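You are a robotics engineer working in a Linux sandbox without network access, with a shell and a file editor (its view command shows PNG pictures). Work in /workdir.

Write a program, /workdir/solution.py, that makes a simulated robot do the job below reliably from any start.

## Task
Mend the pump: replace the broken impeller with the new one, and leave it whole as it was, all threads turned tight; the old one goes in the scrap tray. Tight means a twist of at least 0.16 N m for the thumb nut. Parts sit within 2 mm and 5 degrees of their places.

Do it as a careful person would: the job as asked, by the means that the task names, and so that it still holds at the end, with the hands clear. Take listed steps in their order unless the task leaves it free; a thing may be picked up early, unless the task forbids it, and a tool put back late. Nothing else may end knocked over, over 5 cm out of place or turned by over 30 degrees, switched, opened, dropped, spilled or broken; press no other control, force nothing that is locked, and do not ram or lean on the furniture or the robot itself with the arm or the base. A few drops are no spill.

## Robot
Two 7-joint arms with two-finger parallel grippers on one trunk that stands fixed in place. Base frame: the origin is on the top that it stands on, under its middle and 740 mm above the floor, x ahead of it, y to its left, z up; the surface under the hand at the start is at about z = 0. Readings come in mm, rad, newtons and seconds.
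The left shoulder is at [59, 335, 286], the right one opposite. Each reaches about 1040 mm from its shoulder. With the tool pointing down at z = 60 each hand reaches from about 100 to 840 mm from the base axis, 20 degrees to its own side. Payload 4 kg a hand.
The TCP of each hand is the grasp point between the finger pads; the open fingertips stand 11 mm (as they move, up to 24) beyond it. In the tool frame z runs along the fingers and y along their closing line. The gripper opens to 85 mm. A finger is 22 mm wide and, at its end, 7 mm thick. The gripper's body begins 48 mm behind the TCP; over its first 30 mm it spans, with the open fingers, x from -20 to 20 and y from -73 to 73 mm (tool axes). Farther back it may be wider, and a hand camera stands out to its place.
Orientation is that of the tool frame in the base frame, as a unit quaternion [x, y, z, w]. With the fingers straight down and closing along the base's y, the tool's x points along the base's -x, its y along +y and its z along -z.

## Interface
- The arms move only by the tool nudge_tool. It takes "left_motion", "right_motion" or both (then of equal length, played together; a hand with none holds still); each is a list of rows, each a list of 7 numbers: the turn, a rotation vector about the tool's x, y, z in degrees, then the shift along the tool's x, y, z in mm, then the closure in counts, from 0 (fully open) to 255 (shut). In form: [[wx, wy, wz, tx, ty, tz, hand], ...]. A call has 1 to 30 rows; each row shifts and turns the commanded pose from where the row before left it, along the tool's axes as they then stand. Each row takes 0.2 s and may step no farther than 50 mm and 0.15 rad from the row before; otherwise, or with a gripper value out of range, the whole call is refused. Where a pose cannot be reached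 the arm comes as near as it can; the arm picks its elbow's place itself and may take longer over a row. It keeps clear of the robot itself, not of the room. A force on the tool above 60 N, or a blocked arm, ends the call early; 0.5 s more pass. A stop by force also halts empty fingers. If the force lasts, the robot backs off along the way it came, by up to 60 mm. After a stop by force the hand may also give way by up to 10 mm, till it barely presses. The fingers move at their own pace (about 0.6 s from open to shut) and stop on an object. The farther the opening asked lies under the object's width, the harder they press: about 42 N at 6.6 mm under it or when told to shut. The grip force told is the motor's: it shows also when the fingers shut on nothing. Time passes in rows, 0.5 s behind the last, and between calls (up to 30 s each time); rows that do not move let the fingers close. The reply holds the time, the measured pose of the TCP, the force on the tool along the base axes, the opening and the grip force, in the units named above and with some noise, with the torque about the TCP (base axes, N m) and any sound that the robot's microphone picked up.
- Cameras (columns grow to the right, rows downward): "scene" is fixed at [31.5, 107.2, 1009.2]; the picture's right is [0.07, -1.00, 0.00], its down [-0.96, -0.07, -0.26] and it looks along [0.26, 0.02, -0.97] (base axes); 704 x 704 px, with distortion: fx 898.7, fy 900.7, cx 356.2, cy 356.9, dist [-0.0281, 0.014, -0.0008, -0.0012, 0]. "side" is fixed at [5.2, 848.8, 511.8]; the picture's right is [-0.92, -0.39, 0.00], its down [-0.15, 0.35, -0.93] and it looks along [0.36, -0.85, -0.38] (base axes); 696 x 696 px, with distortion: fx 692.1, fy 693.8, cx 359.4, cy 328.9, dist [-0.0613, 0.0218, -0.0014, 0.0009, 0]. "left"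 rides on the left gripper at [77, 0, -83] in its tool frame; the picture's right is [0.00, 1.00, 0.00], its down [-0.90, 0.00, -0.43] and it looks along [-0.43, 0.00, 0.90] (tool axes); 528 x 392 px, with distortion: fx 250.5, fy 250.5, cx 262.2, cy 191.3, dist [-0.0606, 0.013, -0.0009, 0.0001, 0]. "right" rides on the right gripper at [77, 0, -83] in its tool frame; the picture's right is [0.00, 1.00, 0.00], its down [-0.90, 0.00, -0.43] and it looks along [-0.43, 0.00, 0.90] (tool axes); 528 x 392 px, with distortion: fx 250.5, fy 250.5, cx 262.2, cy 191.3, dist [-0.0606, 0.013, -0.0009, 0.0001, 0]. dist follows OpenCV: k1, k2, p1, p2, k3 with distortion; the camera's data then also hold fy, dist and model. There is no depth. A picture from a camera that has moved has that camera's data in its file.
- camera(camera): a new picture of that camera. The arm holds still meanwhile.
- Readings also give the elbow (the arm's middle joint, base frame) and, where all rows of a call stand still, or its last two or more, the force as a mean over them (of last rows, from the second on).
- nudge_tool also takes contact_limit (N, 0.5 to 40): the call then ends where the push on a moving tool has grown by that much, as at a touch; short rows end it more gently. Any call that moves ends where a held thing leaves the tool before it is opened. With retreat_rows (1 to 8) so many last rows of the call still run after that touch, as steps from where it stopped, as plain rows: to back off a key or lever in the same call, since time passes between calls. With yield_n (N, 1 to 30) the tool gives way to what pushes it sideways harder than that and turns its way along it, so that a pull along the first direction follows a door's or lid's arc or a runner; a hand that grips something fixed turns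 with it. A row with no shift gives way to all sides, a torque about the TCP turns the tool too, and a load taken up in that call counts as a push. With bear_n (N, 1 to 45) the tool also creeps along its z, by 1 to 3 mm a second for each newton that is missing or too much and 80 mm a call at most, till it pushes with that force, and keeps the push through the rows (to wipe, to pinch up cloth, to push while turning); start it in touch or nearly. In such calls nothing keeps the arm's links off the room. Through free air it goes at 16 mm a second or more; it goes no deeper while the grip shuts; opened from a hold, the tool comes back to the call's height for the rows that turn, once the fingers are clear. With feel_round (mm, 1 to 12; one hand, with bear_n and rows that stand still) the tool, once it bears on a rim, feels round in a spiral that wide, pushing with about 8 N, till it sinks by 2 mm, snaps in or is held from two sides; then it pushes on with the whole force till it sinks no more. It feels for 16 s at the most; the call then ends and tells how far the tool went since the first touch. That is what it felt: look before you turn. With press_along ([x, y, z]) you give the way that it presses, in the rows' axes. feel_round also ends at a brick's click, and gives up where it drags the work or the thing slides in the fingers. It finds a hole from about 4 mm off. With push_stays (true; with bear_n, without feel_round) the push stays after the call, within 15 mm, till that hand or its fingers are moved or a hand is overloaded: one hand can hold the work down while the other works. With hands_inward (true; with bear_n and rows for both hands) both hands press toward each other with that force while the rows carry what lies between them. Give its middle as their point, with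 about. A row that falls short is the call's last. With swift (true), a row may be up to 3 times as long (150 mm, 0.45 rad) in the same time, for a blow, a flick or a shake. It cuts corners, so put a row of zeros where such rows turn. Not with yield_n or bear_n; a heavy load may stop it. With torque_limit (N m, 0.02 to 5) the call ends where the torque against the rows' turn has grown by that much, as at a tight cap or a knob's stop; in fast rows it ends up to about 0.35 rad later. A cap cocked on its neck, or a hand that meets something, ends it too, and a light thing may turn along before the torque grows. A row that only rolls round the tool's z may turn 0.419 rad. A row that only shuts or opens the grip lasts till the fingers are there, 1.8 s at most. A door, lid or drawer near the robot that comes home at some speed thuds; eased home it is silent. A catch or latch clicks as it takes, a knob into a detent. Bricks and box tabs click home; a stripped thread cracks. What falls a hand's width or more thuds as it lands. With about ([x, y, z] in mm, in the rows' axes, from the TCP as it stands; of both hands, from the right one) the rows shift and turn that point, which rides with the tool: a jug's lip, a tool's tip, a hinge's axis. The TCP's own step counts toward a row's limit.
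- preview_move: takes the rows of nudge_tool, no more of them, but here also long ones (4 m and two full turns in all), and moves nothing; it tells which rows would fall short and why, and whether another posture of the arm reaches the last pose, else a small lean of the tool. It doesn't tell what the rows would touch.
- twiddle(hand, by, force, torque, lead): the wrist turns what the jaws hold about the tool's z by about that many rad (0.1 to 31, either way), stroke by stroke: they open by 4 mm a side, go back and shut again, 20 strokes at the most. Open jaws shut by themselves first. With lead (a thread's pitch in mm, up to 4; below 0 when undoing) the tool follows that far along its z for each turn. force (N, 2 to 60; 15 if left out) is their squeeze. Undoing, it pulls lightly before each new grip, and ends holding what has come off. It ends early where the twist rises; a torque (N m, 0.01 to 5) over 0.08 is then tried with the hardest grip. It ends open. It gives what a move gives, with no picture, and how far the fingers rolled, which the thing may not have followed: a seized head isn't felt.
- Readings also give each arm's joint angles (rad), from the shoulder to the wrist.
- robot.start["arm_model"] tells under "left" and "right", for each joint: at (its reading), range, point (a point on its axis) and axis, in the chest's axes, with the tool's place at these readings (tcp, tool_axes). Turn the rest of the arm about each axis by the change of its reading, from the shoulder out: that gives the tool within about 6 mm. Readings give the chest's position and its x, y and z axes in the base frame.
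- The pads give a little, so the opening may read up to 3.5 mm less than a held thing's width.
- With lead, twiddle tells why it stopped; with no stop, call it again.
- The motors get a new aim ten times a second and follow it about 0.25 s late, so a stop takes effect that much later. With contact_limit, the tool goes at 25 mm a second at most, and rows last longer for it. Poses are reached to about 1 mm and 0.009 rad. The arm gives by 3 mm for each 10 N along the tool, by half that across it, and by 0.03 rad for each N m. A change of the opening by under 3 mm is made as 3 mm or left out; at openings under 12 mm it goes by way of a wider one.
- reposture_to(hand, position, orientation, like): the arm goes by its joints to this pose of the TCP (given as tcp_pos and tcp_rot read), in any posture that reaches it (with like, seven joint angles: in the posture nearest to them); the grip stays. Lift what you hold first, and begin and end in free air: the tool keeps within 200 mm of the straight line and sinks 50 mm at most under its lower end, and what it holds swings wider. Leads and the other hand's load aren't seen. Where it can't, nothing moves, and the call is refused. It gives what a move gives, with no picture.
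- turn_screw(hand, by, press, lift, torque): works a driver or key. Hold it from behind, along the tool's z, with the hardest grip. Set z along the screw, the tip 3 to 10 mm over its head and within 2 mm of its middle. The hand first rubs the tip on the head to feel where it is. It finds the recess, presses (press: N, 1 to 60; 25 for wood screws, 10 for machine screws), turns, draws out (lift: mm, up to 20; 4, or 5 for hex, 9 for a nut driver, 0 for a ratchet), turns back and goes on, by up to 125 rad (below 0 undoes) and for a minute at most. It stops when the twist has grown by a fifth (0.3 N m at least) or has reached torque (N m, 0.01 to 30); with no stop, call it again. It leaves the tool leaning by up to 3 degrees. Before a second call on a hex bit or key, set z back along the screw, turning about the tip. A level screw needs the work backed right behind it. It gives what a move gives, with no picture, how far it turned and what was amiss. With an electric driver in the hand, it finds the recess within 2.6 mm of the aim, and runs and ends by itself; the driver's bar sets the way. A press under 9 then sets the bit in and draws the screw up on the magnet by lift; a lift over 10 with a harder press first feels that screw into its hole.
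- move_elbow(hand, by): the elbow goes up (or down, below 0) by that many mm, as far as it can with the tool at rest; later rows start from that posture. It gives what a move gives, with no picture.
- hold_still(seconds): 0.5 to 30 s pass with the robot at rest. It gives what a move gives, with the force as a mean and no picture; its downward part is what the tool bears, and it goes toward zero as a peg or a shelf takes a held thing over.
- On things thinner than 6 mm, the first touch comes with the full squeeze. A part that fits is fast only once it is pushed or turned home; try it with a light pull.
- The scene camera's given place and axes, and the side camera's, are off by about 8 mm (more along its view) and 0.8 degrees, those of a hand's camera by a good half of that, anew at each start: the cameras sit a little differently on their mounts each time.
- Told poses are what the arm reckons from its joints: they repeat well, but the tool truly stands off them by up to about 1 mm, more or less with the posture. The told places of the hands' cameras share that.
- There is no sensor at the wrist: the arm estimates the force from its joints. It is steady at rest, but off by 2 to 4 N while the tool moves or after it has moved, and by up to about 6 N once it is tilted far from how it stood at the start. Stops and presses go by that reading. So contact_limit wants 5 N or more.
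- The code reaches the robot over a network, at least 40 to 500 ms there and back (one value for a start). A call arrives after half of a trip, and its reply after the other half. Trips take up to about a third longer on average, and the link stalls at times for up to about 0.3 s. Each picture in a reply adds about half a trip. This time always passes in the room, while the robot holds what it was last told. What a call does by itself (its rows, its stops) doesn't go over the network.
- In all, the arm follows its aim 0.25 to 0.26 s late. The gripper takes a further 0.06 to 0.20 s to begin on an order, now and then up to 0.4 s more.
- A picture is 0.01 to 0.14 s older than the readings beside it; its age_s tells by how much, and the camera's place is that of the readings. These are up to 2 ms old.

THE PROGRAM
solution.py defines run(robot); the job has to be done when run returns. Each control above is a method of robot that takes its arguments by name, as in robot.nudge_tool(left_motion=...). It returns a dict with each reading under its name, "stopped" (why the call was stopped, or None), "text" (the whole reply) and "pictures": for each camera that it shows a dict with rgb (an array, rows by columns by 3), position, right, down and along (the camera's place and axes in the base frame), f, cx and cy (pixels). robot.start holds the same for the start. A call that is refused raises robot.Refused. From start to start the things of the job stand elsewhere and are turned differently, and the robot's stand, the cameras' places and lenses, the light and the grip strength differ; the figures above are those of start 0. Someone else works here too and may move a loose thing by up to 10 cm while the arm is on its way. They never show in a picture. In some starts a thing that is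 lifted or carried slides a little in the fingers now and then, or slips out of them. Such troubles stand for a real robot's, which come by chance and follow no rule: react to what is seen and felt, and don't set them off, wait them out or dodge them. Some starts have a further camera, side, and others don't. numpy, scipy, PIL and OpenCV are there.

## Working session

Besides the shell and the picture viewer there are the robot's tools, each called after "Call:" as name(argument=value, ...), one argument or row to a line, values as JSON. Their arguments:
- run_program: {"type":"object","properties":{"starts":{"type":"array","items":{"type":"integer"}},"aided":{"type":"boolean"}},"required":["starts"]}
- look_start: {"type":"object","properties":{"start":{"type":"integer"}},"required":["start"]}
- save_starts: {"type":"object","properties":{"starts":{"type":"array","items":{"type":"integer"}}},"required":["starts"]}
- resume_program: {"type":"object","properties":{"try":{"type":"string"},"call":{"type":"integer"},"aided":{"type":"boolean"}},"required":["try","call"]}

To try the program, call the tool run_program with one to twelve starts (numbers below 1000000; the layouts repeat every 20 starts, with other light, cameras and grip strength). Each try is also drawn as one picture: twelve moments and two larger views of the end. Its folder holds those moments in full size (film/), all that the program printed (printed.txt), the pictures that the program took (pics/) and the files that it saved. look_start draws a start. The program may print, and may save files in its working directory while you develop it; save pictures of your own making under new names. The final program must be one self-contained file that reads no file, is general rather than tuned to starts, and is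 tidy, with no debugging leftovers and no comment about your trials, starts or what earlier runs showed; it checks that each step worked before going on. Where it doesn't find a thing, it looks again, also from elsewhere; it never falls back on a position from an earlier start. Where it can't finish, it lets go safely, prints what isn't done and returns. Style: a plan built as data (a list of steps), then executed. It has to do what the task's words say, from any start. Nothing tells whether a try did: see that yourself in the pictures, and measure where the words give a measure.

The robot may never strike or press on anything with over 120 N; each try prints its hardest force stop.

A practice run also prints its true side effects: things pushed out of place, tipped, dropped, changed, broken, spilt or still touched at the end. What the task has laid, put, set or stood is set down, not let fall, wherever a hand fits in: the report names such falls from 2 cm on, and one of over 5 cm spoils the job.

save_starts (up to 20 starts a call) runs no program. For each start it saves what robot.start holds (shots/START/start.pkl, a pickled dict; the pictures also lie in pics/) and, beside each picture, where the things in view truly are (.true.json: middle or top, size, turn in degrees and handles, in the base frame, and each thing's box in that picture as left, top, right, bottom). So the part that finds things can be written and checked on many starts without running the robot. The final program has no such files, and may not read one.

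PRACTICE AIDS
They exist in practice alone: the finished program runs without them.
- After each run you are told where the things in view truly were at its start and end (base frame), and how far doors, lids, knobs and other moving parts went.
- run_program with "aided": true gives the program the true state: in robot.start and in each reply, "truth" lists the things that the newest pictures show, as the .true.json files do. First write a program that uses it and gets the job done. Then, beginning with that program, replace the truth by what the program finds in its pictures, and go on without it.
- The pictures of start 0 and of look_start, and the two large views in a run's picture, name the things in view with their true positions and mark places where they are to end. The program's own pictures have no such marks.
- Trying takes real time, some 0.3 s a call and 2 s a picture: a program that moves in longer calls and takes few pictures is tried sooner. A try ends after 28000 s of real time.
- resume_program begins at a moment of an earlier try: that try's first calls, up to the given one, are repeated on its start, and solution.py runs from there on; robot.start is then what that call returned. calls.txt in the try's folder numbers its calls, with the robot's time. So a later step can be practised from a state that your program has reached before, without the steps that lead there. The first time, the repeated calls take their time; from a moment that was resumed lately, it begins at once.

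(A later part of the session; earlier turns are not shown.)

Call:
run_program(
  starts=[244,245,246,247,248,249,250,251,252,253,254,255],
)

```text
start 244: the program ran to its end; ended at 1734 s after 843 calls; force stops 0; side effects: none; picture: runs/061_start244/film.png
truly, at the start (base frame, mm): pump motor middle [202.0, -82.0, 61.0], turned -121.0 degrees; new impeller middle [361.0, -226.0, 8.0], turned -19.0 degrees; pump housing middle [193.0, -96.0, 97.0], turned -121.0 degrees; clamp ring middle [208.0, -72.0, 116.0], turned -121.0 degrees; lock cap middle [202.0, -82.0, 94.0], turned -121.0 degrees; thumb nut middle [226.0, -127.0, 123.0], turned -121.0 degrees; thumb nut middle [228.0, -38.0, 123.0], turned -121.0 degrees; thumb nut middle [151.0, -81.0, 123.0], turned -121.0 degrees; broken impeller middle [202.0, -82.0, 79.0], turned -121.0 degrees; scrap tray top [191.0, 122.0, 4.0], turned -85.0 degrees; pump leaflet middle [589.0, 140.0, 133.0], turned -90.0 degrees; pointer post middle [450.0, -530.0, 30.0], turned 0.0 degrees; wheel stand middle [531.0, -410.0, 50.0], turned 0.0 degrees; pointer nut middle [580.0, -530.0, 10.0], turned 0.0 degrees; pointer middle [325.0, -530.0, 5.0], turned 6.0 degrees; peg block middle [325.0, -597.0, 11.0], turned 0.0 degrees
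truly, at the end (base frame, mm): pump motor middle [200.0, -81.0, 61.0], turned -120.0 degrees; new impeller middle [200.0, -81.0, 79.0], turned -1.0 degrees; pump housing middle [191.0, -95.0, 96.0], turned -121.0 degrees; clamp ring middle [206.0, -72.0, 116.0], turned -121.0 degrees; lock cap middle [200.0, -81.0, 94.0], turned 121.0 degrees; thumb nut middle [225.0, -126.0, 123.0], turned -4.0 degrees; thumb nut middle [226.0, -37.0, 123.0], turned 65.0 degrees; thumb nut middle [149.0, -81.0, 123.0], turned 61.0 degrees; broken impeller middle [190.0, 123.0, 12.0], turned -90.0 degrees; scrap tray top [191.0, 122.0, 4.0], turned -85.0 degrees; scrap tray middle [191.0, 122.0, 11.0], turned -85.0 degrees; small tier middle [310.0, 195.0, 12.0], turned -90.0 degrees; fountain base middle [337.0, 490.0, 40.0], turned -90.0 degrees; switch knob middle [220.0, 215.0, 9.0], turned -20.0 degrees; auger middle [230.0, 640.0, 79.0], turned -70.0 degrees; crown middle [415.0, 190.0, 9.0], turned -90.0 degrees
The pump is mended.

start 245: the program ran to its end; ended at 1847 s after 812 calls; force stops 0; side effects: none; picture: runs/061_start245/film.png
truly, at the start (base frame, mm): pump motor middle [205.0, -52.0, 61.0], turned -125.0 degrees; new impeller middle [364.0, 153.0, 8.0], turned 129.0 degrees; coin trap middle [205.0, -52.0, 86.0], turned -125.0 degrees; pump housing middle [195.0, -66.0, 97.0], turned -125.0 degrees; clamp ring middle [211.0, -43.0, 116.0], turned -125.0 degrees; lock cap middle [205.0, -52.0, 94.0], turned -125.0 degrees; thumb nut middle [226.0, -99.0, 123.0], turned -125.0 degrees; thumb nut middle [234.0, -11.0, 123.0], turned -125.0 degrees; thumb nut middle [154.0, -47.0, 123.0], turned -125.0 degrees; broken impeller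 middle [205.0, -52.0, 79.0], turned -125.0 degrees; scrap tray top [242.0, 147.0, 4.0], turned -17.0 degrees; wheel stand middle [531.0, -310.0, 50.0], turned 0.0 degrees; prize wheel leaflet middle [675.0, -87.0, 133.0], turned 0.0 degrees; pointer post middle [450.0, -430.0, 30.0], turned 0.0 degrees; pointer nut middle [580.0, -430.0, 10.0], turned 0.0 degrees; wheel disc middle [290.0, -295.0, 16.0], turned 14.0 degrees
truly, at the end (base frame, mm): pump motor middle [204.0, -52.0, 61.0], turned -126.0 degrees; new impeller middle [204.0, -52.0, 79.0], turned 114.0 degrees; coin trap middle [204.0, -52.0, 86.0], turned -126.0 degrees; pump housing middle [194.0, -65.0, 96.0], turned -126.0 degrees; clamp ring middle [211.0, -43.0, 116.0], turned -126.0 degrees; lock cap middle [204.0, -52.0, 94.0], turned -141.0 degrees; thumb nut middle [225.0, -99.0, 123.0], turned 24.0 degrees; thumb nut middle [234.0, -11.0, 123.0], turned 44.0 degrees; thumb nut middle [153.0, -47.0, 123.0], turned 48.0 degrees; broken impeller middle [242.0, 148.0, 12.0], turned -74.0 degrees; scrap tray top [242.0, 148.0, 4.0], turned -17.0 degrees; scrap tray middle [242.0, 148.0, 11.0], turned -17.0 degrees; medium tier middle [253.0, 420.0, 13.0], turned -90.0 degrees; wheel disc middle [290.0, -295.0, 16.0], turned 14.0 degrees; large tier middle [400.0, 410.0, 13.0], turned -90.0 degrees; fountain base middle [338.0, 590.0, 40.0], turned -90.0 degrees
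The pump is mended.

start 246: the program ran to its end; ended at 1786 s after 823 calls; force stops 0; side effects: none; picture: runs/061_start246/film.png
truly, at the start (base frame, mm): pump motor middle [171.0, -6.0, 61.0], turned -120.0 degrees; new impeller middle [312.0, -222.0, 8.0], turned 69.0 degrees; pump housing middle [162.0, -20.0, 97.0], turned -120.0 degrees; clamp ring middle [176.0, 4.0, 116.0], turned -120.0 degrees; lock cap middle [171.0, -6.0, 94.0], turned -120.0 degrees; thumb nut middle [196.0, -50.0, 123.0], turned -120.0 degrees; thumb nut middle [196.0, 38.0, 123.0], turned -120.0 degrees; thumb nut middle [120.0, -6.0, 123.0], turned -120.0 degrees; broken impeller middle [171.0, -6.0, 79.0], turned -120.0 degrees; scrap tray top [351.0, 55.0, 4.0], turned 81.0 degrees; pump leaflet middle [589.0, 140.0, 133.0], turned -90.0 degrees; crown middle [415.0, 190.0, 9.0], turned -90.0 degrees; small tier middle [310.0, 195.0, 12.0], turned -90.0 degrees; large tier middle [400.0, 310.0, 13.0], turned -90.0 degrees; scrap tray middle [351.0, 55.0, 11.0], turned 81.0 degrees; prize wheel leaflet middle [675.0, -187.0, 133.0], turned 0.0 degrees
truly, at the end (base frame, mm): pump motor middle [172.0, -6.0, 61.0], turned -120.0 degrees; new impeller middle [172.0, -7.0, 79.0], turned 121.0 degrees; pump housing middle [163.0, -21.0, 96.0], turned -119.0 degrees; clamp ring middle [178.0, 3.0, 116.0], turned -119.0 degrees; lock cap middle [172.0, -6.0, 94.0], turned -134.0 degrees; thumb nut middle [197.0, -50.0, 123.0], turned 26.0 degrees; thumb nut middle [197.0, 38.0, 123.0], turned 47.0 degrees; thumb nut middle [121.0, -7.0, 123.0], turned 39.0 degrees; broken impeller middle [351.0, 55.0, 12.0], turned -119.0 degrees; scrap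 tray top [351.0, 55.0, 4.0], turned 81.0 degrees; scrap tray middle [351.0, 55.0, 11.0], turned 81.0 degrees; small tier middle [310.0, 195.0, 12.0], turned -90.0 degrees; fountain base middle [338.0, 490.0, 40.0], turned -90.0 degrees; auger middle [230.0, 640.0, 79.0], turned -70.0 degrees; switch knob middle [220.0, 215.0, 9.0], turned -20.0 degrees; crown middle [415.0, 190.0, 9.0], turned -90.0 degrees
The pump is mended.

start 247: the program ran to its end; ended at 2545 s after 1015 calls; force stops 0; side effects: none; picture: runs/061_start247/film.png
truly, at the start (base frame, mm): pump motor middle [187.0, -55.0, 61.0], turned -85.0 degrees; new impeller middle [264.0, -204.0, 8.0], turned 101.0 degrees; pump housing middle [189.0, -72.0, 97.0], turned -85.0 degrees; clamp ring middle [186.0, -44.0, 116.0], turned -85.0 degrees; lock cap middle [187.0, -55.0, 94.0], turned -85.0 degrees; thumb nut middle [234.0, -77.0, 123.0], turned -85.0 degrees; thumb nut middle [183.0, -5.0, 123.0], turned -85.0 degrees; thumb nut middle [146.0, -85.0, 123.0], turned -85.0 degrees; broken impeller middle [187.0, -55.0, 79.0], turned -85.0 degrees; scrap tray top [345.0, 28.0, 4.0], turned -90.0 degrees; pump leaflet middle [589.0, 140.0, 133.0], turned -90.0 degrees; crown middle [415.0, 190.0, 9.0], turned -90.0 degrees; scrap tray middle [345.0, 28.0, 11.0], turned -90.0 degrees; wheel disc middle [290.0, -395.0, 16.0], turned 14.0 degrees; prize wheel leaflet middle [675.0, -186.0, 133.0], turned 0.0 degrees; wheel stand middle [531.0, -410.0, 50.0], turned 0.0 degrees
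truly, at the end (base frame, mm): pump motor middle [187.0, -55.0, 61.0], turned -85.0 degrees; new impeller middle [187.0, -55.0, 79.0], turned 156.0 degrees; pump housing middle [188.0, -71.0, 96.0], turned -85.0 degrees; clamp ring middle [186.0, -44.0, 116.0], turned -85.0 degrees; lock cap middle [187.0, -55.0, 94.0], turned -100.0 degrees; thumb nut middle [233.0, -76.0, 123.0], turned 83.0 degrees; thumb nut middle [182.0, -4.0, 123.0], turned 86.0 degrees; thumb nut middle [145.0, -84.0, 123.0], turned -78.0 degrees; broken impeller middle [345.0, 29.0, 12.0], turned -121.0 degrees; scrap tray top [345.0, 29.0, 4.0], turned -90.0 degrees; scrap tray middle [345.0, 29.0, 11.0], turned -90.0 degrees; small tier middle [310.0, 195.0, 12.0], turned -90.0 degrees; fountain base middle [337.0, 490.0, 40.0], turned -90.0 degrees; auger middle [230.0, 640.0, 79.0], turned -70.0 degrees; switch knob middle [220.0, 215.0, 9.0], turned -20.0 degrees; crown middle [415.0, 190.0, 9.0], turned -90.0 degrees
Could not screw on thumb nut 3: the fingers are empty
Could not put things right: the fingers are empty
Could not screw on thumb nut 1: the fingers are empty
The pump is mended.

start 248: the program ran to its end; ended at 1884 s after 923 calls; force stops 0; side effects: none; picture: runs/061_start248/film.png
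truly, at the start (base frame, mm): pump motor middle [227.0, -105.0, 61.0], turned -99.0 degrees; new impeller middle [385.0, -158.0, 8.0], turned -17.0 degrees; coin trap middle [227.0, -105.0, 86.0], turned -99.0 degrees; pump housing middle [224.0, -122.0, 97.0], turned -99.0 degrees; clamp ring middle [228.0, -94.0, 116.0], turned -99.0 degrees; lock cap middle [227.0, -105.0, 94.0], turned -99.0 degrees; thumb nut middle [266.0, -137.0, 123.0], turned -99.0 degrees; thumb nut middle [235.0, -55.0, 123.0], turned -99.0 degrees; thumb nut middle [179.0, -124.0, 123.0], turned -99.0 degrees; broken impeller middle [227.0, -105.0, 79.0], turned -99.0 degrees; scrap tray top [268.0, 78.0, 4.0], turned -96.0 degrees; pump leaflet middle [589.0, 140.0, 133.0], turned -90.0 degrees; pointer post middle [450.0, -530.0, 30.0], turned 0.0 degrees; wheel disc middle [290.0, -395.0, 16.0], turned 14.0 degrees; pointer middle [325.0, -530.0, 5.0], turned 6.0 degrees; wheel stand middle [531.0, -410.0, 50.0], turned 0.0 degrees
truly, at the end (base frame, mm): pump motor middle [225.0, -107.0, 61.0], turned -99.0 degrees; new impeller middle [225.0, -107.0, 79.0], turned -39.0 degrees; pump housing middle [223.0, -122.0, 96.0], turned -98.0 degrees; clamp ring middle [227.0, -95.0, 116.0], turned -99.0 degrees; lock cap middle [225.0, -107.0, 94.0], turned -98.0 degrees; thumb nut middle [265.0, -139.0, 123.0], turned 47.0 degrees; thumb nut middle [232.0, -56.0, 123.0], turned 73.0 degrees; thumb nut middle [177.0, -125.0, 123.0], turned 79.0 degrees; broken impeller middle [268.0, 79.0, 12.0], turned -105.0 degrees; scrap tray top [268.0, 78.0, 4.0], turned -96.0 degrees; scrap tray middle [268.0, 78.0, 11.0], turned -96.0 degrees; small tier middle [310.0, 195.0, 12.0], turned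 -90.0 degrees; fountain base middle [338.0, 490.0, 40.0], turned -90.0 degrees; switch knob middle [220.0, 215.0, 9.0], turned -20.0 degrees; crown middle [415.0, 190.0, 9.0], turned -90.0 degrees; medium tier middle [253.0, 320.0, 13.0], turned -90.0 degrees
Could not unscrew thumb nut 2: the fingers are empty
Could not take off the housing: the fingers are empty
The pump is mended.

start 249: the program ran to its end; ended at 1921 s after 803 calls; force stops 0; side effects: none; picture: runs/061_start249/film.png
truly, at the start (base frame, mm): pump motor middle [245.0, 5.0, 61.0], turned -93.0 degrees; new impeller middle [281.0, -181.0, 8.0], turned -164.0 degrees; coin trap middle [245.0, 5.0, 86.0], turned -93.0 degrees; pump housing middle [244.0, -11.0, 97.0], turned -93.0 degrees; clamp ring middle [246.0, 17.0, 116.0], turned -93.0 degrees; lock cap middle [245.0, 5.0, 94.0], turned -93.0 degrees; thumb nut middle [287.0, -23.0, 123.0], turned -93.0 degrees; thumb nut middle [248.0, 56.0, 123.0], turned -93.0 degrees; thumb nut middle [199.0, -18.0, 123.0], turned -93.0 degrees; broken impeller middle [245.0, 5.0, 79.0], turned -93.0 degrees; scrap tray top [182.0, 157.0, 4.0], turned -96.0 degrees; pump leaflet middle [589.0, 190.0, 133.0], turned -90.0 degrees; prize wheel leaflet middle [675.0, -137.0, 133.0], turned 0.0 degrees; crown middle [415.0, 240.0, 9.0], turned -90.0 degrees; small tier middle [310.0, 245.0, 12.0], turned -90.0 degrees; wheel stand middle [531.0, -360.0, 50.0], turned 0.0 degrees
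truly, at the end (base frame, mm): pump motor middle [246.0, 7.0, 61.0], turned -93.0 degrees; new impeller middle [246.0, 8.0, 79.0], turned -153.0 degrees; pump housing middle [244.0, -9.0, 96.0], turned -93.0 degrees; clamp ring middle [246.0, 19.0, 116.0], turned -93.0 degrees; lock cap middle [246.0, 7.0, 94.0], turned -93.0 degrees; thumb nut middle [288.0, -21.0, 123.0], turned 53.0 degrees; thumb nut middle [249.0, 58.0, 123.0], turned 86.0 degrees; thumb nut middle [200.0, -15.0, 123.0], turned 78.0 degrees; broken impeller middle [181.0, 159.0, 12.0], turned -105.0 degrees; scrap tray top [182.0, 157.0, 4.0], turned -96.0 degrees; scrap tray middle [182.0, 157.0, 11.0], turned -96.0 degrees; fountain base middle [338.0, 540.0, 40.0], turned -90.0 degrees; medium tier middle [253.0, 370.0, 13.0], turned -90.0 degrees; small tier middle [310.0, 245.0, 12.0], turned -90.0 degrees; auger middle [230.0, 690.0, 79.0], turned -70.0 degrees; large tier middle [400.0, 360.0, 13.0], turned -90.0 degrees
The pump is mended.

start 250: the program ran to its end; ended at 1899 s after 860 calls; force stops 0; side effects: none; picture: runs/061_start250/film.png
truly, at the start (base frame, mm): pump motor middle [282.0, -60.0, 61.0], turned -78.0 degrees; new impeller middle [142.0, -153.0, 8.0], turned 59.0 degrees; coin trap middle [282.0, -60.0, 86.0], turned -78.0 degrees; pump housing middle [285.0, -76.0, 97.0], turned -78.0 degrees; clamp ring middle [279.0, -49.0, 116.0], turned -78.0 degrees; lock cap middle [282.0, -60.0, 94.0], turned -78.0 degrees; thumb nut middle [330.0, -76.0, 123.0], turned -78.0 degrees; thumb nut middle [271.0, -10.0, 123.0], turned -78.0 degrees; thumb nut middle [244.0, -94.0, 123.0], turned -78.0 degrees; broken impeller middle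 [282.0, -60.0, 79.0], turned -78.0 degrees; scrap tray top [255.0, 100.0, 4.0], turned -90.0 degrees; pump leaflet middle [589.0, 140.0, 133.0], turned -90.0 degrees; crown middle [415.0, 190.0, 9.0], turned -90.0 degrees; wheel stand middle [531.0, -410.0, 50.0], turned 0.0 degrees; small tier middle [310.0, 195.0, 12.0], turned -90.0 degrees; prize wheel leaflet middle [675.0, -187.0, 133.0], turned 0.0 degrees
truly, at the end (base frame, mm): pump motor middle [282.0, -59.0, 61.0], turned -78.0 degrees; new impeller middle [281.0, -58.0, 79.0], turned 101.0 degrees; coin trap middle [282.0, -58.0, 86.0], turned -77.0 degrees; pump housing middle [285.0, -74.0, 96.0], turned -77.0 degrees; clamp ring middle [279.0, -47.0, 116.0], turned -78.0 degrees; lock cap middle [282.0, -59.0, 94.0], turned -92.0 degrees; thumb nut middle [330.0, -74.0, 123.0], turned 70.0 degrees; thumb nut middle [271.0, -9.0, 123.0], turned 98.0 degrees; thumb nut middle [244.0, -93.0, 123.0], turned 91.0 degrees; broken impeller middle [255.0, 100.0, 12.0], turned -105.0 degrees; scrap tray top [255.0, 100.0, 4.0], turned -90.0 degrees; scrap tray middle [255.0, 100.0, 11.0], turned -90.0 degrees; small tier middle [310.0, 195.0, 12.0], turned -90.0 degrees; fountain base middle [338.0, 490.0, 40.0], turned -90.0 degrees; switch knob middle [220.0, 215.0, 9.0], turned -20.0 degrees; crown middle [415.0, 190.0, 9.0], turned -90.0 degrees
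The pump is mended.

start 251: the program ran to its end; ended at 2556 s after 1321 calls; force stops 0; side effects: none; picture: runs/061_start251/film.png
truly, at the start (base frame, mm): pump motor middle [367.0, -189.0, 61.0], turned -90.0 degrees; new impeller middle [116.0, -210.0, 8.0], turned -139.0 degrees; pump housing middle [367.0, -206.0, 97.0], turned -90.0 degrees; clamp ring middle [367.0, -178.0, 116.0], turned -90.0 degrees; lock cap middle [367.0, -189.0, 94.0], turned -90.0 degrees; thumb nut middle [411.0, -215.0, 123.0], turned -90.0 degrees; thumb nut middle [367.0, -138.0, 123.0], turned -90.0 degrees; thumb nut middle [323.0, -215.0, 123.0], turned -90.0 degrees; broken impeller middle [367.0, -189.0, 79.0], turned -90.0 degrees; scrap tray top [146.0, -77.0, 4.0], turned -138.0 degrees; pump leaflet middle [589.0, 90.0, 133.0], turned -90.0 degrees; pointer post middle [450.0, -580.0, 30.0], turned 0.0 degrees; pointer nut middle [580.0, -580.0, 10.0], turned 0.0 degrees; wheel stand middle [531.0, -460.0, 50.0], turned 0.0 degrees; peg block middle [325.0, -647.0, 11.0], turned 0.0 degrees; pointer middle [325.0, -580.0, 5.0], turned 6.0 degrees
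truly, at the end (base frame, mm): pump motor middle [377.0, -189.0, 61.0], turned -89.0 degrees; new impeller middle [377.0, -188.0, 79.0], turned 32.0 degrees; coin trap middle [377.0, -188.0, 86.0], turned -89.0 degrees; pump housing middle [377.0, -205.0, 96.0], turned -89.0 degrees; clamp ring middle [376.0, -177.0, 116.0], turned -89.0 degrees; thumb nut middle [422.0, -213.0, 123.0], turned 68.0 degrees; thumb nut middle [376.0, -138.0, 123.0], turned 79.0 degrees; thumb nut middle [333.0, -215.0, 123.0], turned 74.0 degrees; broken impeller middle [145.0, -77.0, 12.0], turned -15.0 degrees; scrap tray top [146.0, -77.0, 4.0], turned -138.0 degrees; scrap tray middle [146.0, -77.0, 11.0], turned -138.0 degrees; small tier middle [310.0, 145.0, 12.0], turned -90.0 degrees; switch knob middle [220.0, 165.0, 9.0], turned -20.0 degrees; crown middle [415.0, 140.0, 9.0], turned -90.0 degrees; fountain base middle [338.0, 440.0, 40.0], turned -90.0 degrees; auger nut middle [215.0, 520.0, 12.0], turned -90.0 degrees
Could not unscrew thumb nut 1: the fingers are empty
Could not take off the clamp ring: the fingers are empty
The pump is mended.

start 252: the program ran to its end; ended at 2008 s after 1000 calls; force stops 0; side effects: none; picture: runs/061_start252/film.png
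truly, at the start (base frame, mm): pump motor middle [364.0, -69.0, 61.0], turned -91.0 degrees; new impeller middle [182.0, -3.0, 8.0], turned 6.0 degrees; coin trap middle [364.0, -69.0, 86.0], turned -91.0 degrees; pump housing middle [364.0, -85.0, 97.0], turned -91.0 degrees; clamp ring middle [364.0, -57.0, 116.0], turned -91.0 degrees; lock cap middle [364.0, -69.0, 94.0], turned -91.0 degrees; thumb nut middle [408.0, -95.0, 123.0], turned -91.0 degrees; thumb nut middle [364.0, -18.0, 123.0], turned -91.0 degrees; thumb nut middle [319.0, -94.0, 123.0], turned -91.0 degrees; broken impeller middle [364.0, -69.0, 79.0], turned -91.0 degrees; scrap tray top [193.0, 115.0, 4.0], turned -107.0 degrees; pump leaflet middle [589.0, 140.0, 133.0], turned -90.0 degrees; crown middle [415.0, 190.0, 9.0], turned -90.0 degrees; small tier middle [310.0, 195.0, 12.0], turned -90.0 degrees; large tier middle [400.0, 310.0, 13.0], turned -90.0 degrees; prize wheel leaflet middle [675.0, -187.0, 133.0], turned 0.0 degrees
truly, at the end (base frame, mm): pump motor middle [368.0, -68.0, 61.0], turned -91.0 degrees; new impeller middle [368.0, -69.0, 79.0], turned -32.0 degrees; coin trap middle [369.0, -69.0, 86.0], turned -91.0 degrees; pump housing middle [369.0, -85.0, 96.0], turned -91.0 degrees; clamp ring middle [369.0, -58.0, 116.0], turned -91.0 degrees; lock cap middle [368.0, -68.0, 94.0], turned -61.0 degrees; thumb nut middle [412.0, -95.0, 123.0], turned 71.0 degrees; thumb nut middle [369.0, -17.0, 123.0], turned 85.0 degrees; thumb nut middle [324.0, -93.0, 123.0], turned 77.0 degrees; broken impeller middle [194.0, 113.0, 12.0], turned -165.0 degrees; scrap tray top [193.0, 115.0, 4.0], turned -107.0 degrees; scrap tray middle [193.0, 115.0, 11.0], turned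 -107.0 degrees; small tier middle [310.0, 195.0, 12.0], turned -90.0 degrees; fountain base middle [338.0, 490.0, 40.0], turned -90.0 degrees; switch knob middle [220.0, 215.0, 9.0], turned -20.0 degrees; crown middle [415.0, 190.0, 9.0], turned -90.0 degrees
The pump is mended.

start 253: the program ran to its end; ended at 2035 s after 856 calls; force stops 1, the hardest at 60 N; side effects: none; picture: runs/061_start253/film.png
truly, at the start (base frame, mm): pump motor middle [355.0, 46.0, 61.0], turned -94.0 degrees; new impeller middle [389.0, -127.0, 8.0], turned 38.0 degrees; coin trap middle [355.0, 46.0, 86.0], turned -94.0 degrees; pump housing middle [354.0, 30.0, 97.0], turned -94.0 degrees; clamp ring middle [356.0, 58.0, 116.0], turned -94.0 degrees; lock cap middle [355.0, 46.0, 94.0], turned -94.0 degrees; thumb nut middle [397.0, 18.0, 123.0], turned -94.0 degrees; thumb nut middle [359.0, 97.0, 123.0], turned -94.0 degrees; thumb nut middle [309.0, 24.0, 123.0], turned -94.0 degrees; broken impeller middle [355.0, 46.0, 79.0], turned -94.0 degrees; scrap tray top [145.0, 36.0, 4.0], turned -109.0 degrees; pump leaflet middle [589.0, 140.0, 133.0], turned -90.0 degrees; crown middle [415.0, 190.0, 9.0], turned -90.0 degrees; large tier middle [400.0, 310.0, 13.0], turned -90.0 degrees; prize wheel leaflet middle [675.0, -187.0, 133.0], turned 0.0 degrees; small tier middle [310.0, 195.0, 12.0], turned -90.0 degrees
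truly, at the end (base frame, mm): pump motor middle [356.0, 48.0, 61.0], turned -95.0 degrees; new impeller middle [356.0, 48.0, 79.0], turned -37.0 degrees; coin trap middle [356.0, 48.0, 86.0], turned -95.0 degrees; pump housing middle [355.0, 32.0, 96.0], turned -95.0 degrees; clamp ring middle [358.0, 59.0, 116.0], turned -95.0 degrees; lock cap middle [356.0, 48.0, 94.0], turned -95.0 degrees; thumb nut middle [398.0, 18.0, 123.0], turned 79.0 degrees; thumb nut middle [361.0, 98.0, 123.0], turned 84.0 degrees; thumb nut middle [310.0, 26.0, 123.0], turned 80.0 degrees; broken impeller middle [147.0, 37.0, 12.0], turned -150.0 degrees; scrap tray top [145.0, 36.0, 4.0], turned -109.0 degrees; scrap tray middle [145.0, 36.0, 11.0], turned -109.0 degrees; small tier middle [310.0, 195.0, 12.0], turned -90.0 degrees; fountain base middle [338.0, 490.0, 40.0], turned -90.0 degrees; auger middle [230.0, 640.0, 79.0], turned -70.0 degrees; switch knob middle [220.0, 215.0, 9.0], turned -20.0 degrees
Could not put on the clamp ring: stopped in row 1 (right hand): the force on the tool passed its limit at 60 N (the readings are from after the stop); the commanded pose is now the measured one
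The pump is mended.

start 254: the program ran to its end; ended at 1746 s after 826 calls; force stops 0; side effects: none; picture: runs/061_start254/film.png
truly, at the start (base frame, mm): pump motor middle [187.0, -25.0, 61.0], turned -89.0 degrees; new impeller middle [388.0, -111.0, 8.0], turned 61.0 degrees; coin trap middle [187.0, -25.0, 86.0], turned -89.0 degrees; pump housing middle [187.0, -42.0, 97.0], turned -89.0 degrees; clamp ring middle [187.0, -14.0, 116.0], turned -89.0 degrees; lock cap middle [187.0, -25.0, 94.0], turned -89.0 degrees; thumb nut middle [232.0, -50.0, 123.0], turned -89.0 degrees; thumb nut middle [186.0, 25.0, 123.0], turned -89.0 degrees; thumb nut middle [143.0, -52.0, 123.0], turned -89.0 degrees; broken impeller middle [187.0, -25.0, 79.0], turned -89.0 degrees; scrap tray top [352.0, 125.0, 4.0], turned -61.0 degrees; prize wheel leaflet middle [675.0, -137.0, 133.0], turned 0.0 degrees; wheel stand middle [531.0, -360.0, 50.0], turned 0.0 degrees; scrap tray middle [352.0, 125.0, 11.0], turned -61.0 degrees; pump leaflet middle [589.0, 190.0, 133.0], turned -90.0 degrees; crown middle [415.0, 240.0, 9.0], turned -90.0 degrees
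truly, at the end (base frame, mm): pump motor middle [188.0, -25.0, 61.0], turned -89.0 degrees; new impeller middle [188.0, -25.0, 79.0], turned 31.0 degrees; coin trap middle [187.0, -25.0, 86.0], turned -89.0 degrees; pump housing middle [188.0, -42.0, 96.0], turned -89.0 degrees; clamp ring middle [187.0, -13.0, 116.0], turned -89.0 degrees; lock cap middle [188.0, -25.0, 94.0], turned -89.0 degrees; thumb nut middle [232.0, -49.0, 123.0], turned 61.0 degrees; thumb nut middle [187.0, 26.0, 123.0], turned 75.0 degrees; thumb nut middle [144.0, -51.0, 123.0], turned 80.0 degrees; broken impeller middle [351.0, 125.0, 12.0], turned -105.0 degrees; scrap tray top [352.0, 125.0, 4.0], turned -61.0 degrees; scrap tray middle [352.0, 125.0, 11.0], turned -61.0 degrees; fountain base middle [338.0, 540.0, 40.0], turned -90.0 degrees; medium tier middle [253.0, 370.0, 13.0], turned -90.0 degrees; small tier middle [310.0, 245.0, 12.0], turned -90.0 degrees; large tier middle [400.0, 360.0, 13.0], turned -90.0 degrees
The pump is mended.

start 255: the program ran to its end; ended at 1807 s after 872 calls; force stops 0; side effects: none; picture: runs/061_start255/film.png
truly, at the start (base frame, mm): pump motor middle [324.0, -104.0, 61.0], turned -94.0 degrees; new impeller middle [159.0, 8.0, 8.0], turned -111.0 degrees; coin trap middle [324.0, -104.0, 86.0], turned -94.0 degrees; pump housing middle [323.0, -120.0, 97.0], turned -94.0 degrees; clamp ring middle [325.0, -92.0, 116.0], turned -94.0 degrees; lock cap middle [324.0, -104.0, 94.0], turned -94.0 degrees; thumb nut middle [366.0, -132.0, 123.0], turned -94.0 degrees; thumb nut middle [327.0, -53.0, 123.0], turned -94.0 degrees; thumb nut middle [278.0, -126.0, 123.0], turned -94.0 degrees; broken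 impeller middle [324.0, -104.0, 79.0], turned -94.0 degrees; scrap tray top [189.0, 121.0, 4.0], turned -111.0 degrees; wheel stand middle [531.0, -410.0, 50.0], turned 0.0 degrees; prize wheel leaflet middle [675.0, -187.0, 133.0], turned 0.0 degrees; pointer post middle [450.0, -530.0, 30.0], turned 0.0 degrees; pointer nut middle [580.0, -530.0, 10.0], turned 0.0 degrees; prize wedge middle [700.0, -375.0, 6.0], turned -87.0 degrees
truly, at the end (base frame, mm): pump motor middle [324.0, -102.0, 61.0], turned -94.0 degrees; new impeller middle [324.0, -103.0, 79.0], turned -94.0 degrees; coin trap middle [324.0, -103.0, 86.0], turned -94.0 degrees; pump housing middle [323.0, -119.0, 96.0], turned -94.0 degrees; clamp ring middle [325.0, -92.0, 116.0], turned -94.0 degrees; lock cap middle [324.0, -102.0, 94.0], turned -94.0 degrees; thumb nut middle [366.0, -131.0, 123.0], turned 77.0 degrees; thumb nut middle [328.0, -51.0, 123.0], turned 71.0 degrees; thumb nut middle [278.0, -124.0, 123.0], turned 84.0 degrees; broken impeller middle [187.0, 122.0, 12.0], turned -120.0 degrees; scrap tray top [189.0, 121.0, 4.0], turned -111.0 degrees; scrap tray middle [189.0, 121.0, 11.0], turned -111.0 degrees; small tier middle [310.0, 195.0, 12.0], turned -90.0 degrees; fountain base middle [338.0, 490.0, 40.0], turned -90.0 degrees; switch knob middle [220.0, 215.0, 9.0], turned -20.0 degrees; crown middle [415.0, 190.0, 9.0], turned -90.0 degrees
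Could not put on the housing: the fingers are empty
The pump is mended.
```

View /workdir/runs/061_start251/film.png

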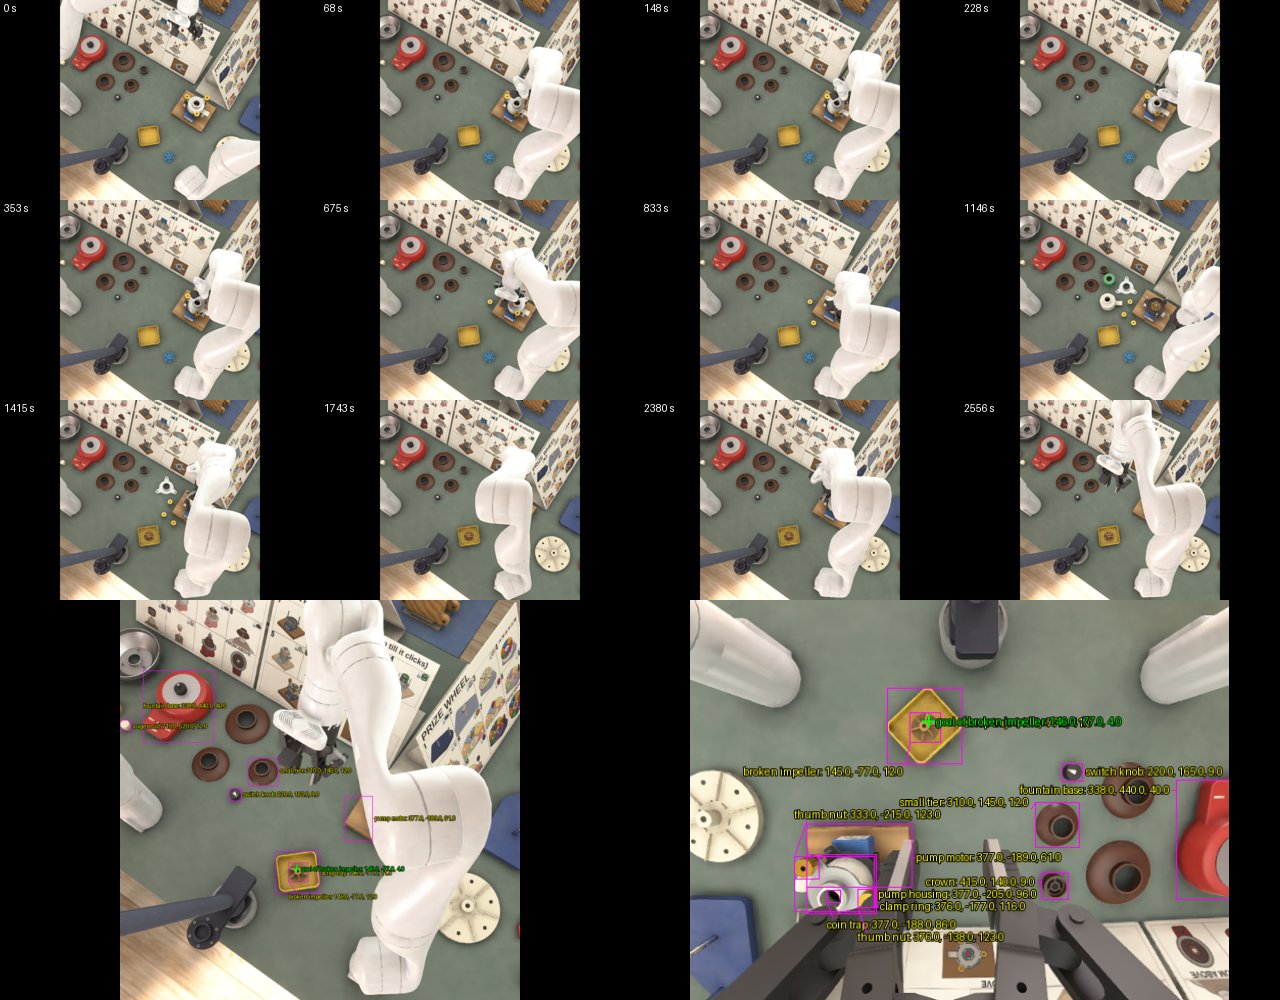

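View /workdir/runs/061_start247/film.png

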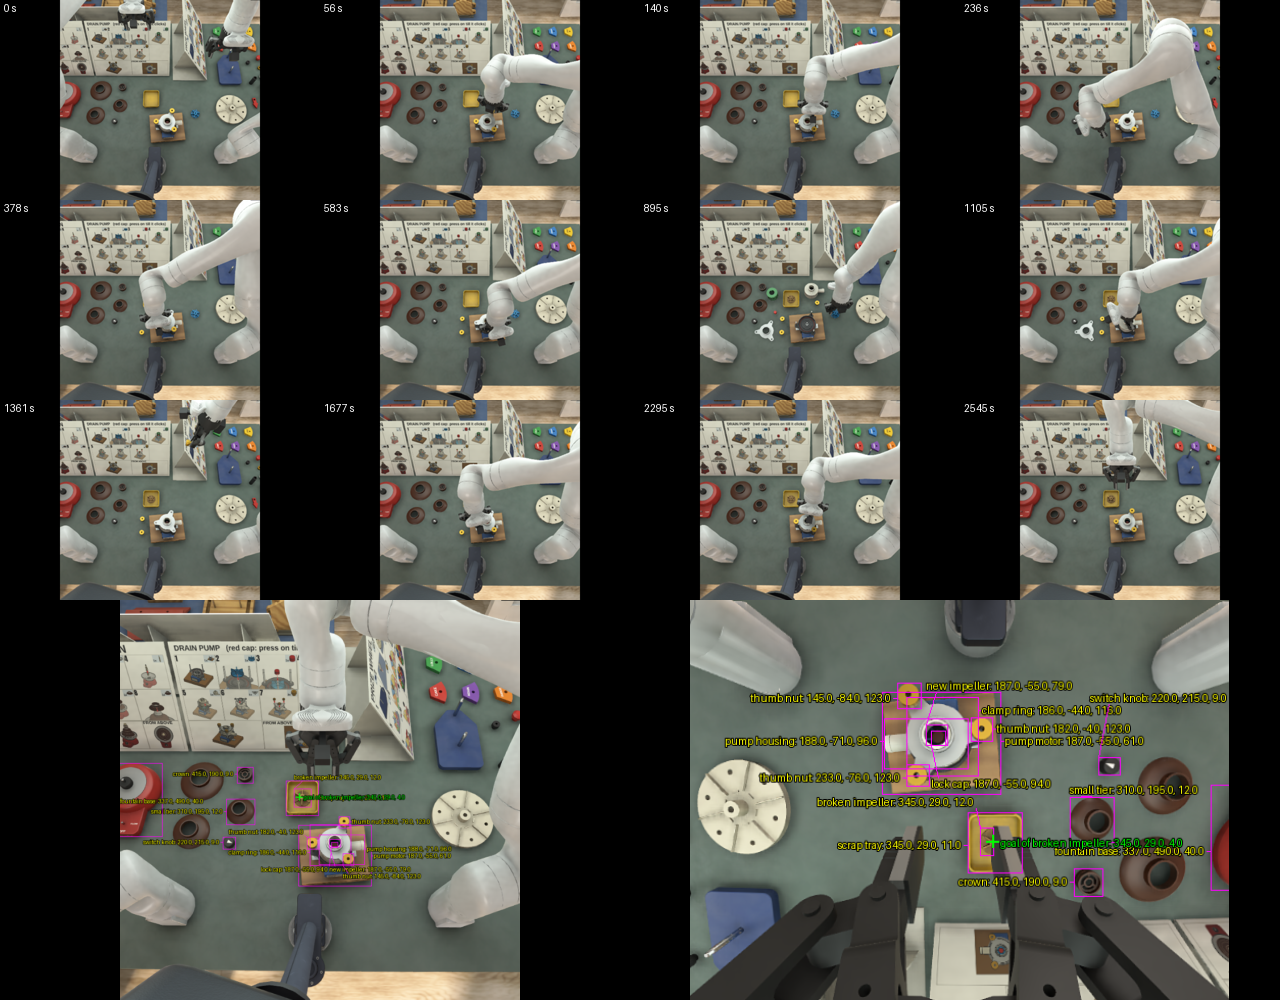

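```bash
cd /workdir; ls runs/061_start251; head -c 1500 runs/061_start251/calls.txt; wc -l src/*; cat src/i_plan.py
```

```text
calls.txt
film
film.png
pics
printed.txt
solution.py
1 4.7 s nudge_tool
2 9.2 s nudge_tool
3 10.2 s nudge_tool
4 23.1 s reposture_to
5 26.7 s nudge_tool
6 27.0 s camera
7 30.6 s nudge_tool
8 30.9 s camera
9 33.6 s nudge_tool
10 33.9 s camera
11 36.9 s nudge_tool
12 37.2 s camera
13 40.2 s nudge_tool
14 40.5 s camera
15 43.5 s nudge_tool
16 43.8 s camera
17 47.6 s nudge_tool
18 47.9 s camera
19 54.2 s nudge_tool
20 55.9 s nudge_tool
21 61.9 s nudge_tool
22 62.3 s camera
23 63.9 s nudge_tool
24 66.1 s nudge_tool
25 66.5 s camera
26 67.8 s nudge_tool
27 70.6 s nudge_tool
28 72.1 s nudge_tool
29 73.9 s nudge_tool
30 75.1 s nudge_tool
31 76.9 s nudge_tool
32 78.3 s nudge_tool
33 80.2 s nudge_tool
34 81.5 s nudge_tool
35 83.4 s nudge_tool
36 84.9 s nudge_tool
37 86.7 s nudge_tool
38 87.9 s nudge_tool
39 89.7 s nudge_tool
40 90.9 s nudge_tool
41 92.7 s nudge_tool
42 94.0 s nudge_tool
43 95.8 s nudge_tool
44 97.1 s nudge_tool
45 98.9 s nudge_tool
46 100.2 s nudge_tool
47 102.1 s nudge_tool
48 103.5 s nudge_tool
49 105.3 s nudge_tool
50 106.6 s nudge_tool
51 108.4 s nudge_tool
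52 109.6 s nudge_tool
53 111.4 s nudge_tool
54 112.8 s nudge_tool
55 114.7 s nudge_tool
56 115.0 s camera
57 116.2 s nudge_tool
58 117.4 s nudge_tool
59 119.2 s nudge_tool
60 120.4 s nudge_tool
61 122.3 s nudge_tool
62 123.8 s nudge_tool
63 125.6 s nudge_tool
64 127.0 s nudge_tool
65 128.8 s nudge_tool
66 130.2 s nudge_tool
67 132.0 s nudge_tool
68 133.3 s nudge_tool
69 135.1 s nudge_tool
70 136.4 s nudge_tool
71 138.3 s nudge_tool
72 139.5 s nudge_tool
73 141.4 s   85 src/a_head.py
   76 src/b_shapes.py
  123 src/c_view.py
  224 src/d_fit.py
  162 src/e_arm.py
   72 src/f_room.py
  351 src/g_job.py
  500 src/h_hands.py
   46 src/i_plan.py
 1639 total
# ---------------------------------------------------------------- the plan

PLAN = [
    ('move the arms to where they work', Job.get_ready),
    ('find the pump, the tray and the new impeller', Job.survey),
    *[(f'unscrew {nut.name}', Job.unscrew, nut) for nut in NUTS],
    *[(f'take off the {part.name}', Job.take_off, part) for part in STACK],
    ('put the broken impeller in the scrap tray', Job.scrap, OLD_IMPELLER),
    *[(f'put on the {part.name}', Job.put_on, part) for part in [NEW_IMPELLER, *reversed(STACK)]],
    *[(f'screw on {nut.name}', Job.screw_on, nut) for nut in reversed(NUTS)],
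    *[(f'tighten {nut.name}', Job.tighten, nut) for nut in NUTS],
    *[(f'tighten {nut.name} once more', Job.tighten, nut) for nut in NUTS],
    *[(f'see that {nut.name} sits in its place', Job.check_seat, nut) for nut in NUTS],
    ('see that the broken impeller is in the tray', Job.check_scrap, OLD_IMPELLER),
    ('take the hand away', Job.stand_clear),
]


def attempt(robot, words, action, *things):
    try:
        action(*things)
    except (Trouble, robot.Refused) as trouble:
        print(f'Could not {words}: {trouble}')
        return False
    return True


def carry_out(job, words, action, *things):
    """Try a step a few times, getting the hand free after each failure."""
    for _ in range(4):
        if attempt(job.robot, words, action, job, *things):
            return True
        any(attempt(job.robot, 'put things right', job.recover, *things) for _ in range(3))
        if (job.held or job.arm is job.left) and not attempt(job.robot, 'free the hands', job.free_hands):
            break
    return False


def run(robot):
    job = Job(robot)
    for number, step in enumerate(PLAN):
        if not carry_out(job, *step):
            attempt(robot, 'let go', job.give_up)
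            print('Not done:', '; '.join(words for words, *_ in PLAN[number:]))
            return
    print('The pump is mended.')
```

```bash
cd /workdir; cat runs/061_start251/printed.txt; ls runs/061_start251/pics | grep png | wc -l; ls runs/061_start251/pics | grep png | tail -60 | tr '\n' ' '; cat sh.sh; cat mont.py
```

```text
Could not unscrew thumb nut 1: the fingers are empty
Could not take off the clamp ring: the fingers are empty
The pump is mended.
189
683_right.png 686_right.png 689_right.png 692_right.png 699_right.png 702_right.png 706_right.png 710_right.png 712_right.png 715_right.png 719_right.png 723_right.png 725_right.png 731_right.png 735_right.png 739_right.png 742_right.png 747_right.png 751_right.png 753_right.png 760_right.png 764_right.png 768_right.png 771_right.png 778_right.png 781_right.png 783_right.png 787_right.png 791_right.png 795_right.png 798_right.png 802_right.png 806_right.png 808_right.png 815_right.png 819_right.png 821_right.png 826_right.png 829_right.png 836_right.png 839_right.png 841_right.png 848_right.png 853_right.png 857_right.png 860_right.png 865_right.png 868_right.png 870_right.png 877_right.png 907_right.png 925_right.png 928_right.png 931_right.png 935_right.png 938_right.png 940_right.png 947_right.png 977_right.png 999_right.png #!/bin/bash
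# sh.sh RUN from-call n-lines [width]
awk -v a=$2 '{n=substr($2,2)+0; if(n>=a) print}' runs/$1/trace.txt | sed -E 's/ +/ /g' | grep -v -E "None views|settle off|sight_pump|lift fit" | cut -d' ' -f3- | cut -c1-${4:-190} | head -$3
import sys,cv2,numpy as np
def mont(ims,cols,out,scale=1.0,labels=None):
    ims=[cv2.imread(i) if isinstance(i,str) else i for i in ims]
    ims=[cv2.resize(i,None,fx=scale,fy=scale,interpolation=cv2.INTER_AREA if scale<1 else cv2.INTER_CUBIC) for i in ims]
    h=max(i.shape[0] for i in ims); w=max(i.shape[1] for i in ims)
    rows=(len(ims)+cols-1)//cols
    M=np.zeros((rows*h,cols*w,3),np.uint8)
    for k,i in enumerate(ims):
        i=i.copy()
        if labels: cv2.putText(i,str(labels[k]),(4,16),cv2.FONT_HERSHEY_SIMPLEX,0.55,(0,255,255),2)
        M[k//cols*h:k//cols*h+i.shape[0],k%cols*w:k%cols*w+i.shape[1]]=i
    cv2.imwrite(out,M)
if __name__=='__main__':
    out=sys.argv[1]; cols=int(sys.argv[2]); sc=float(sys.argv[3]); f=sys.argv[4:]
    mont(f,cols,out,sc,[x.split('/')[-1][:-4] for x in f])
```

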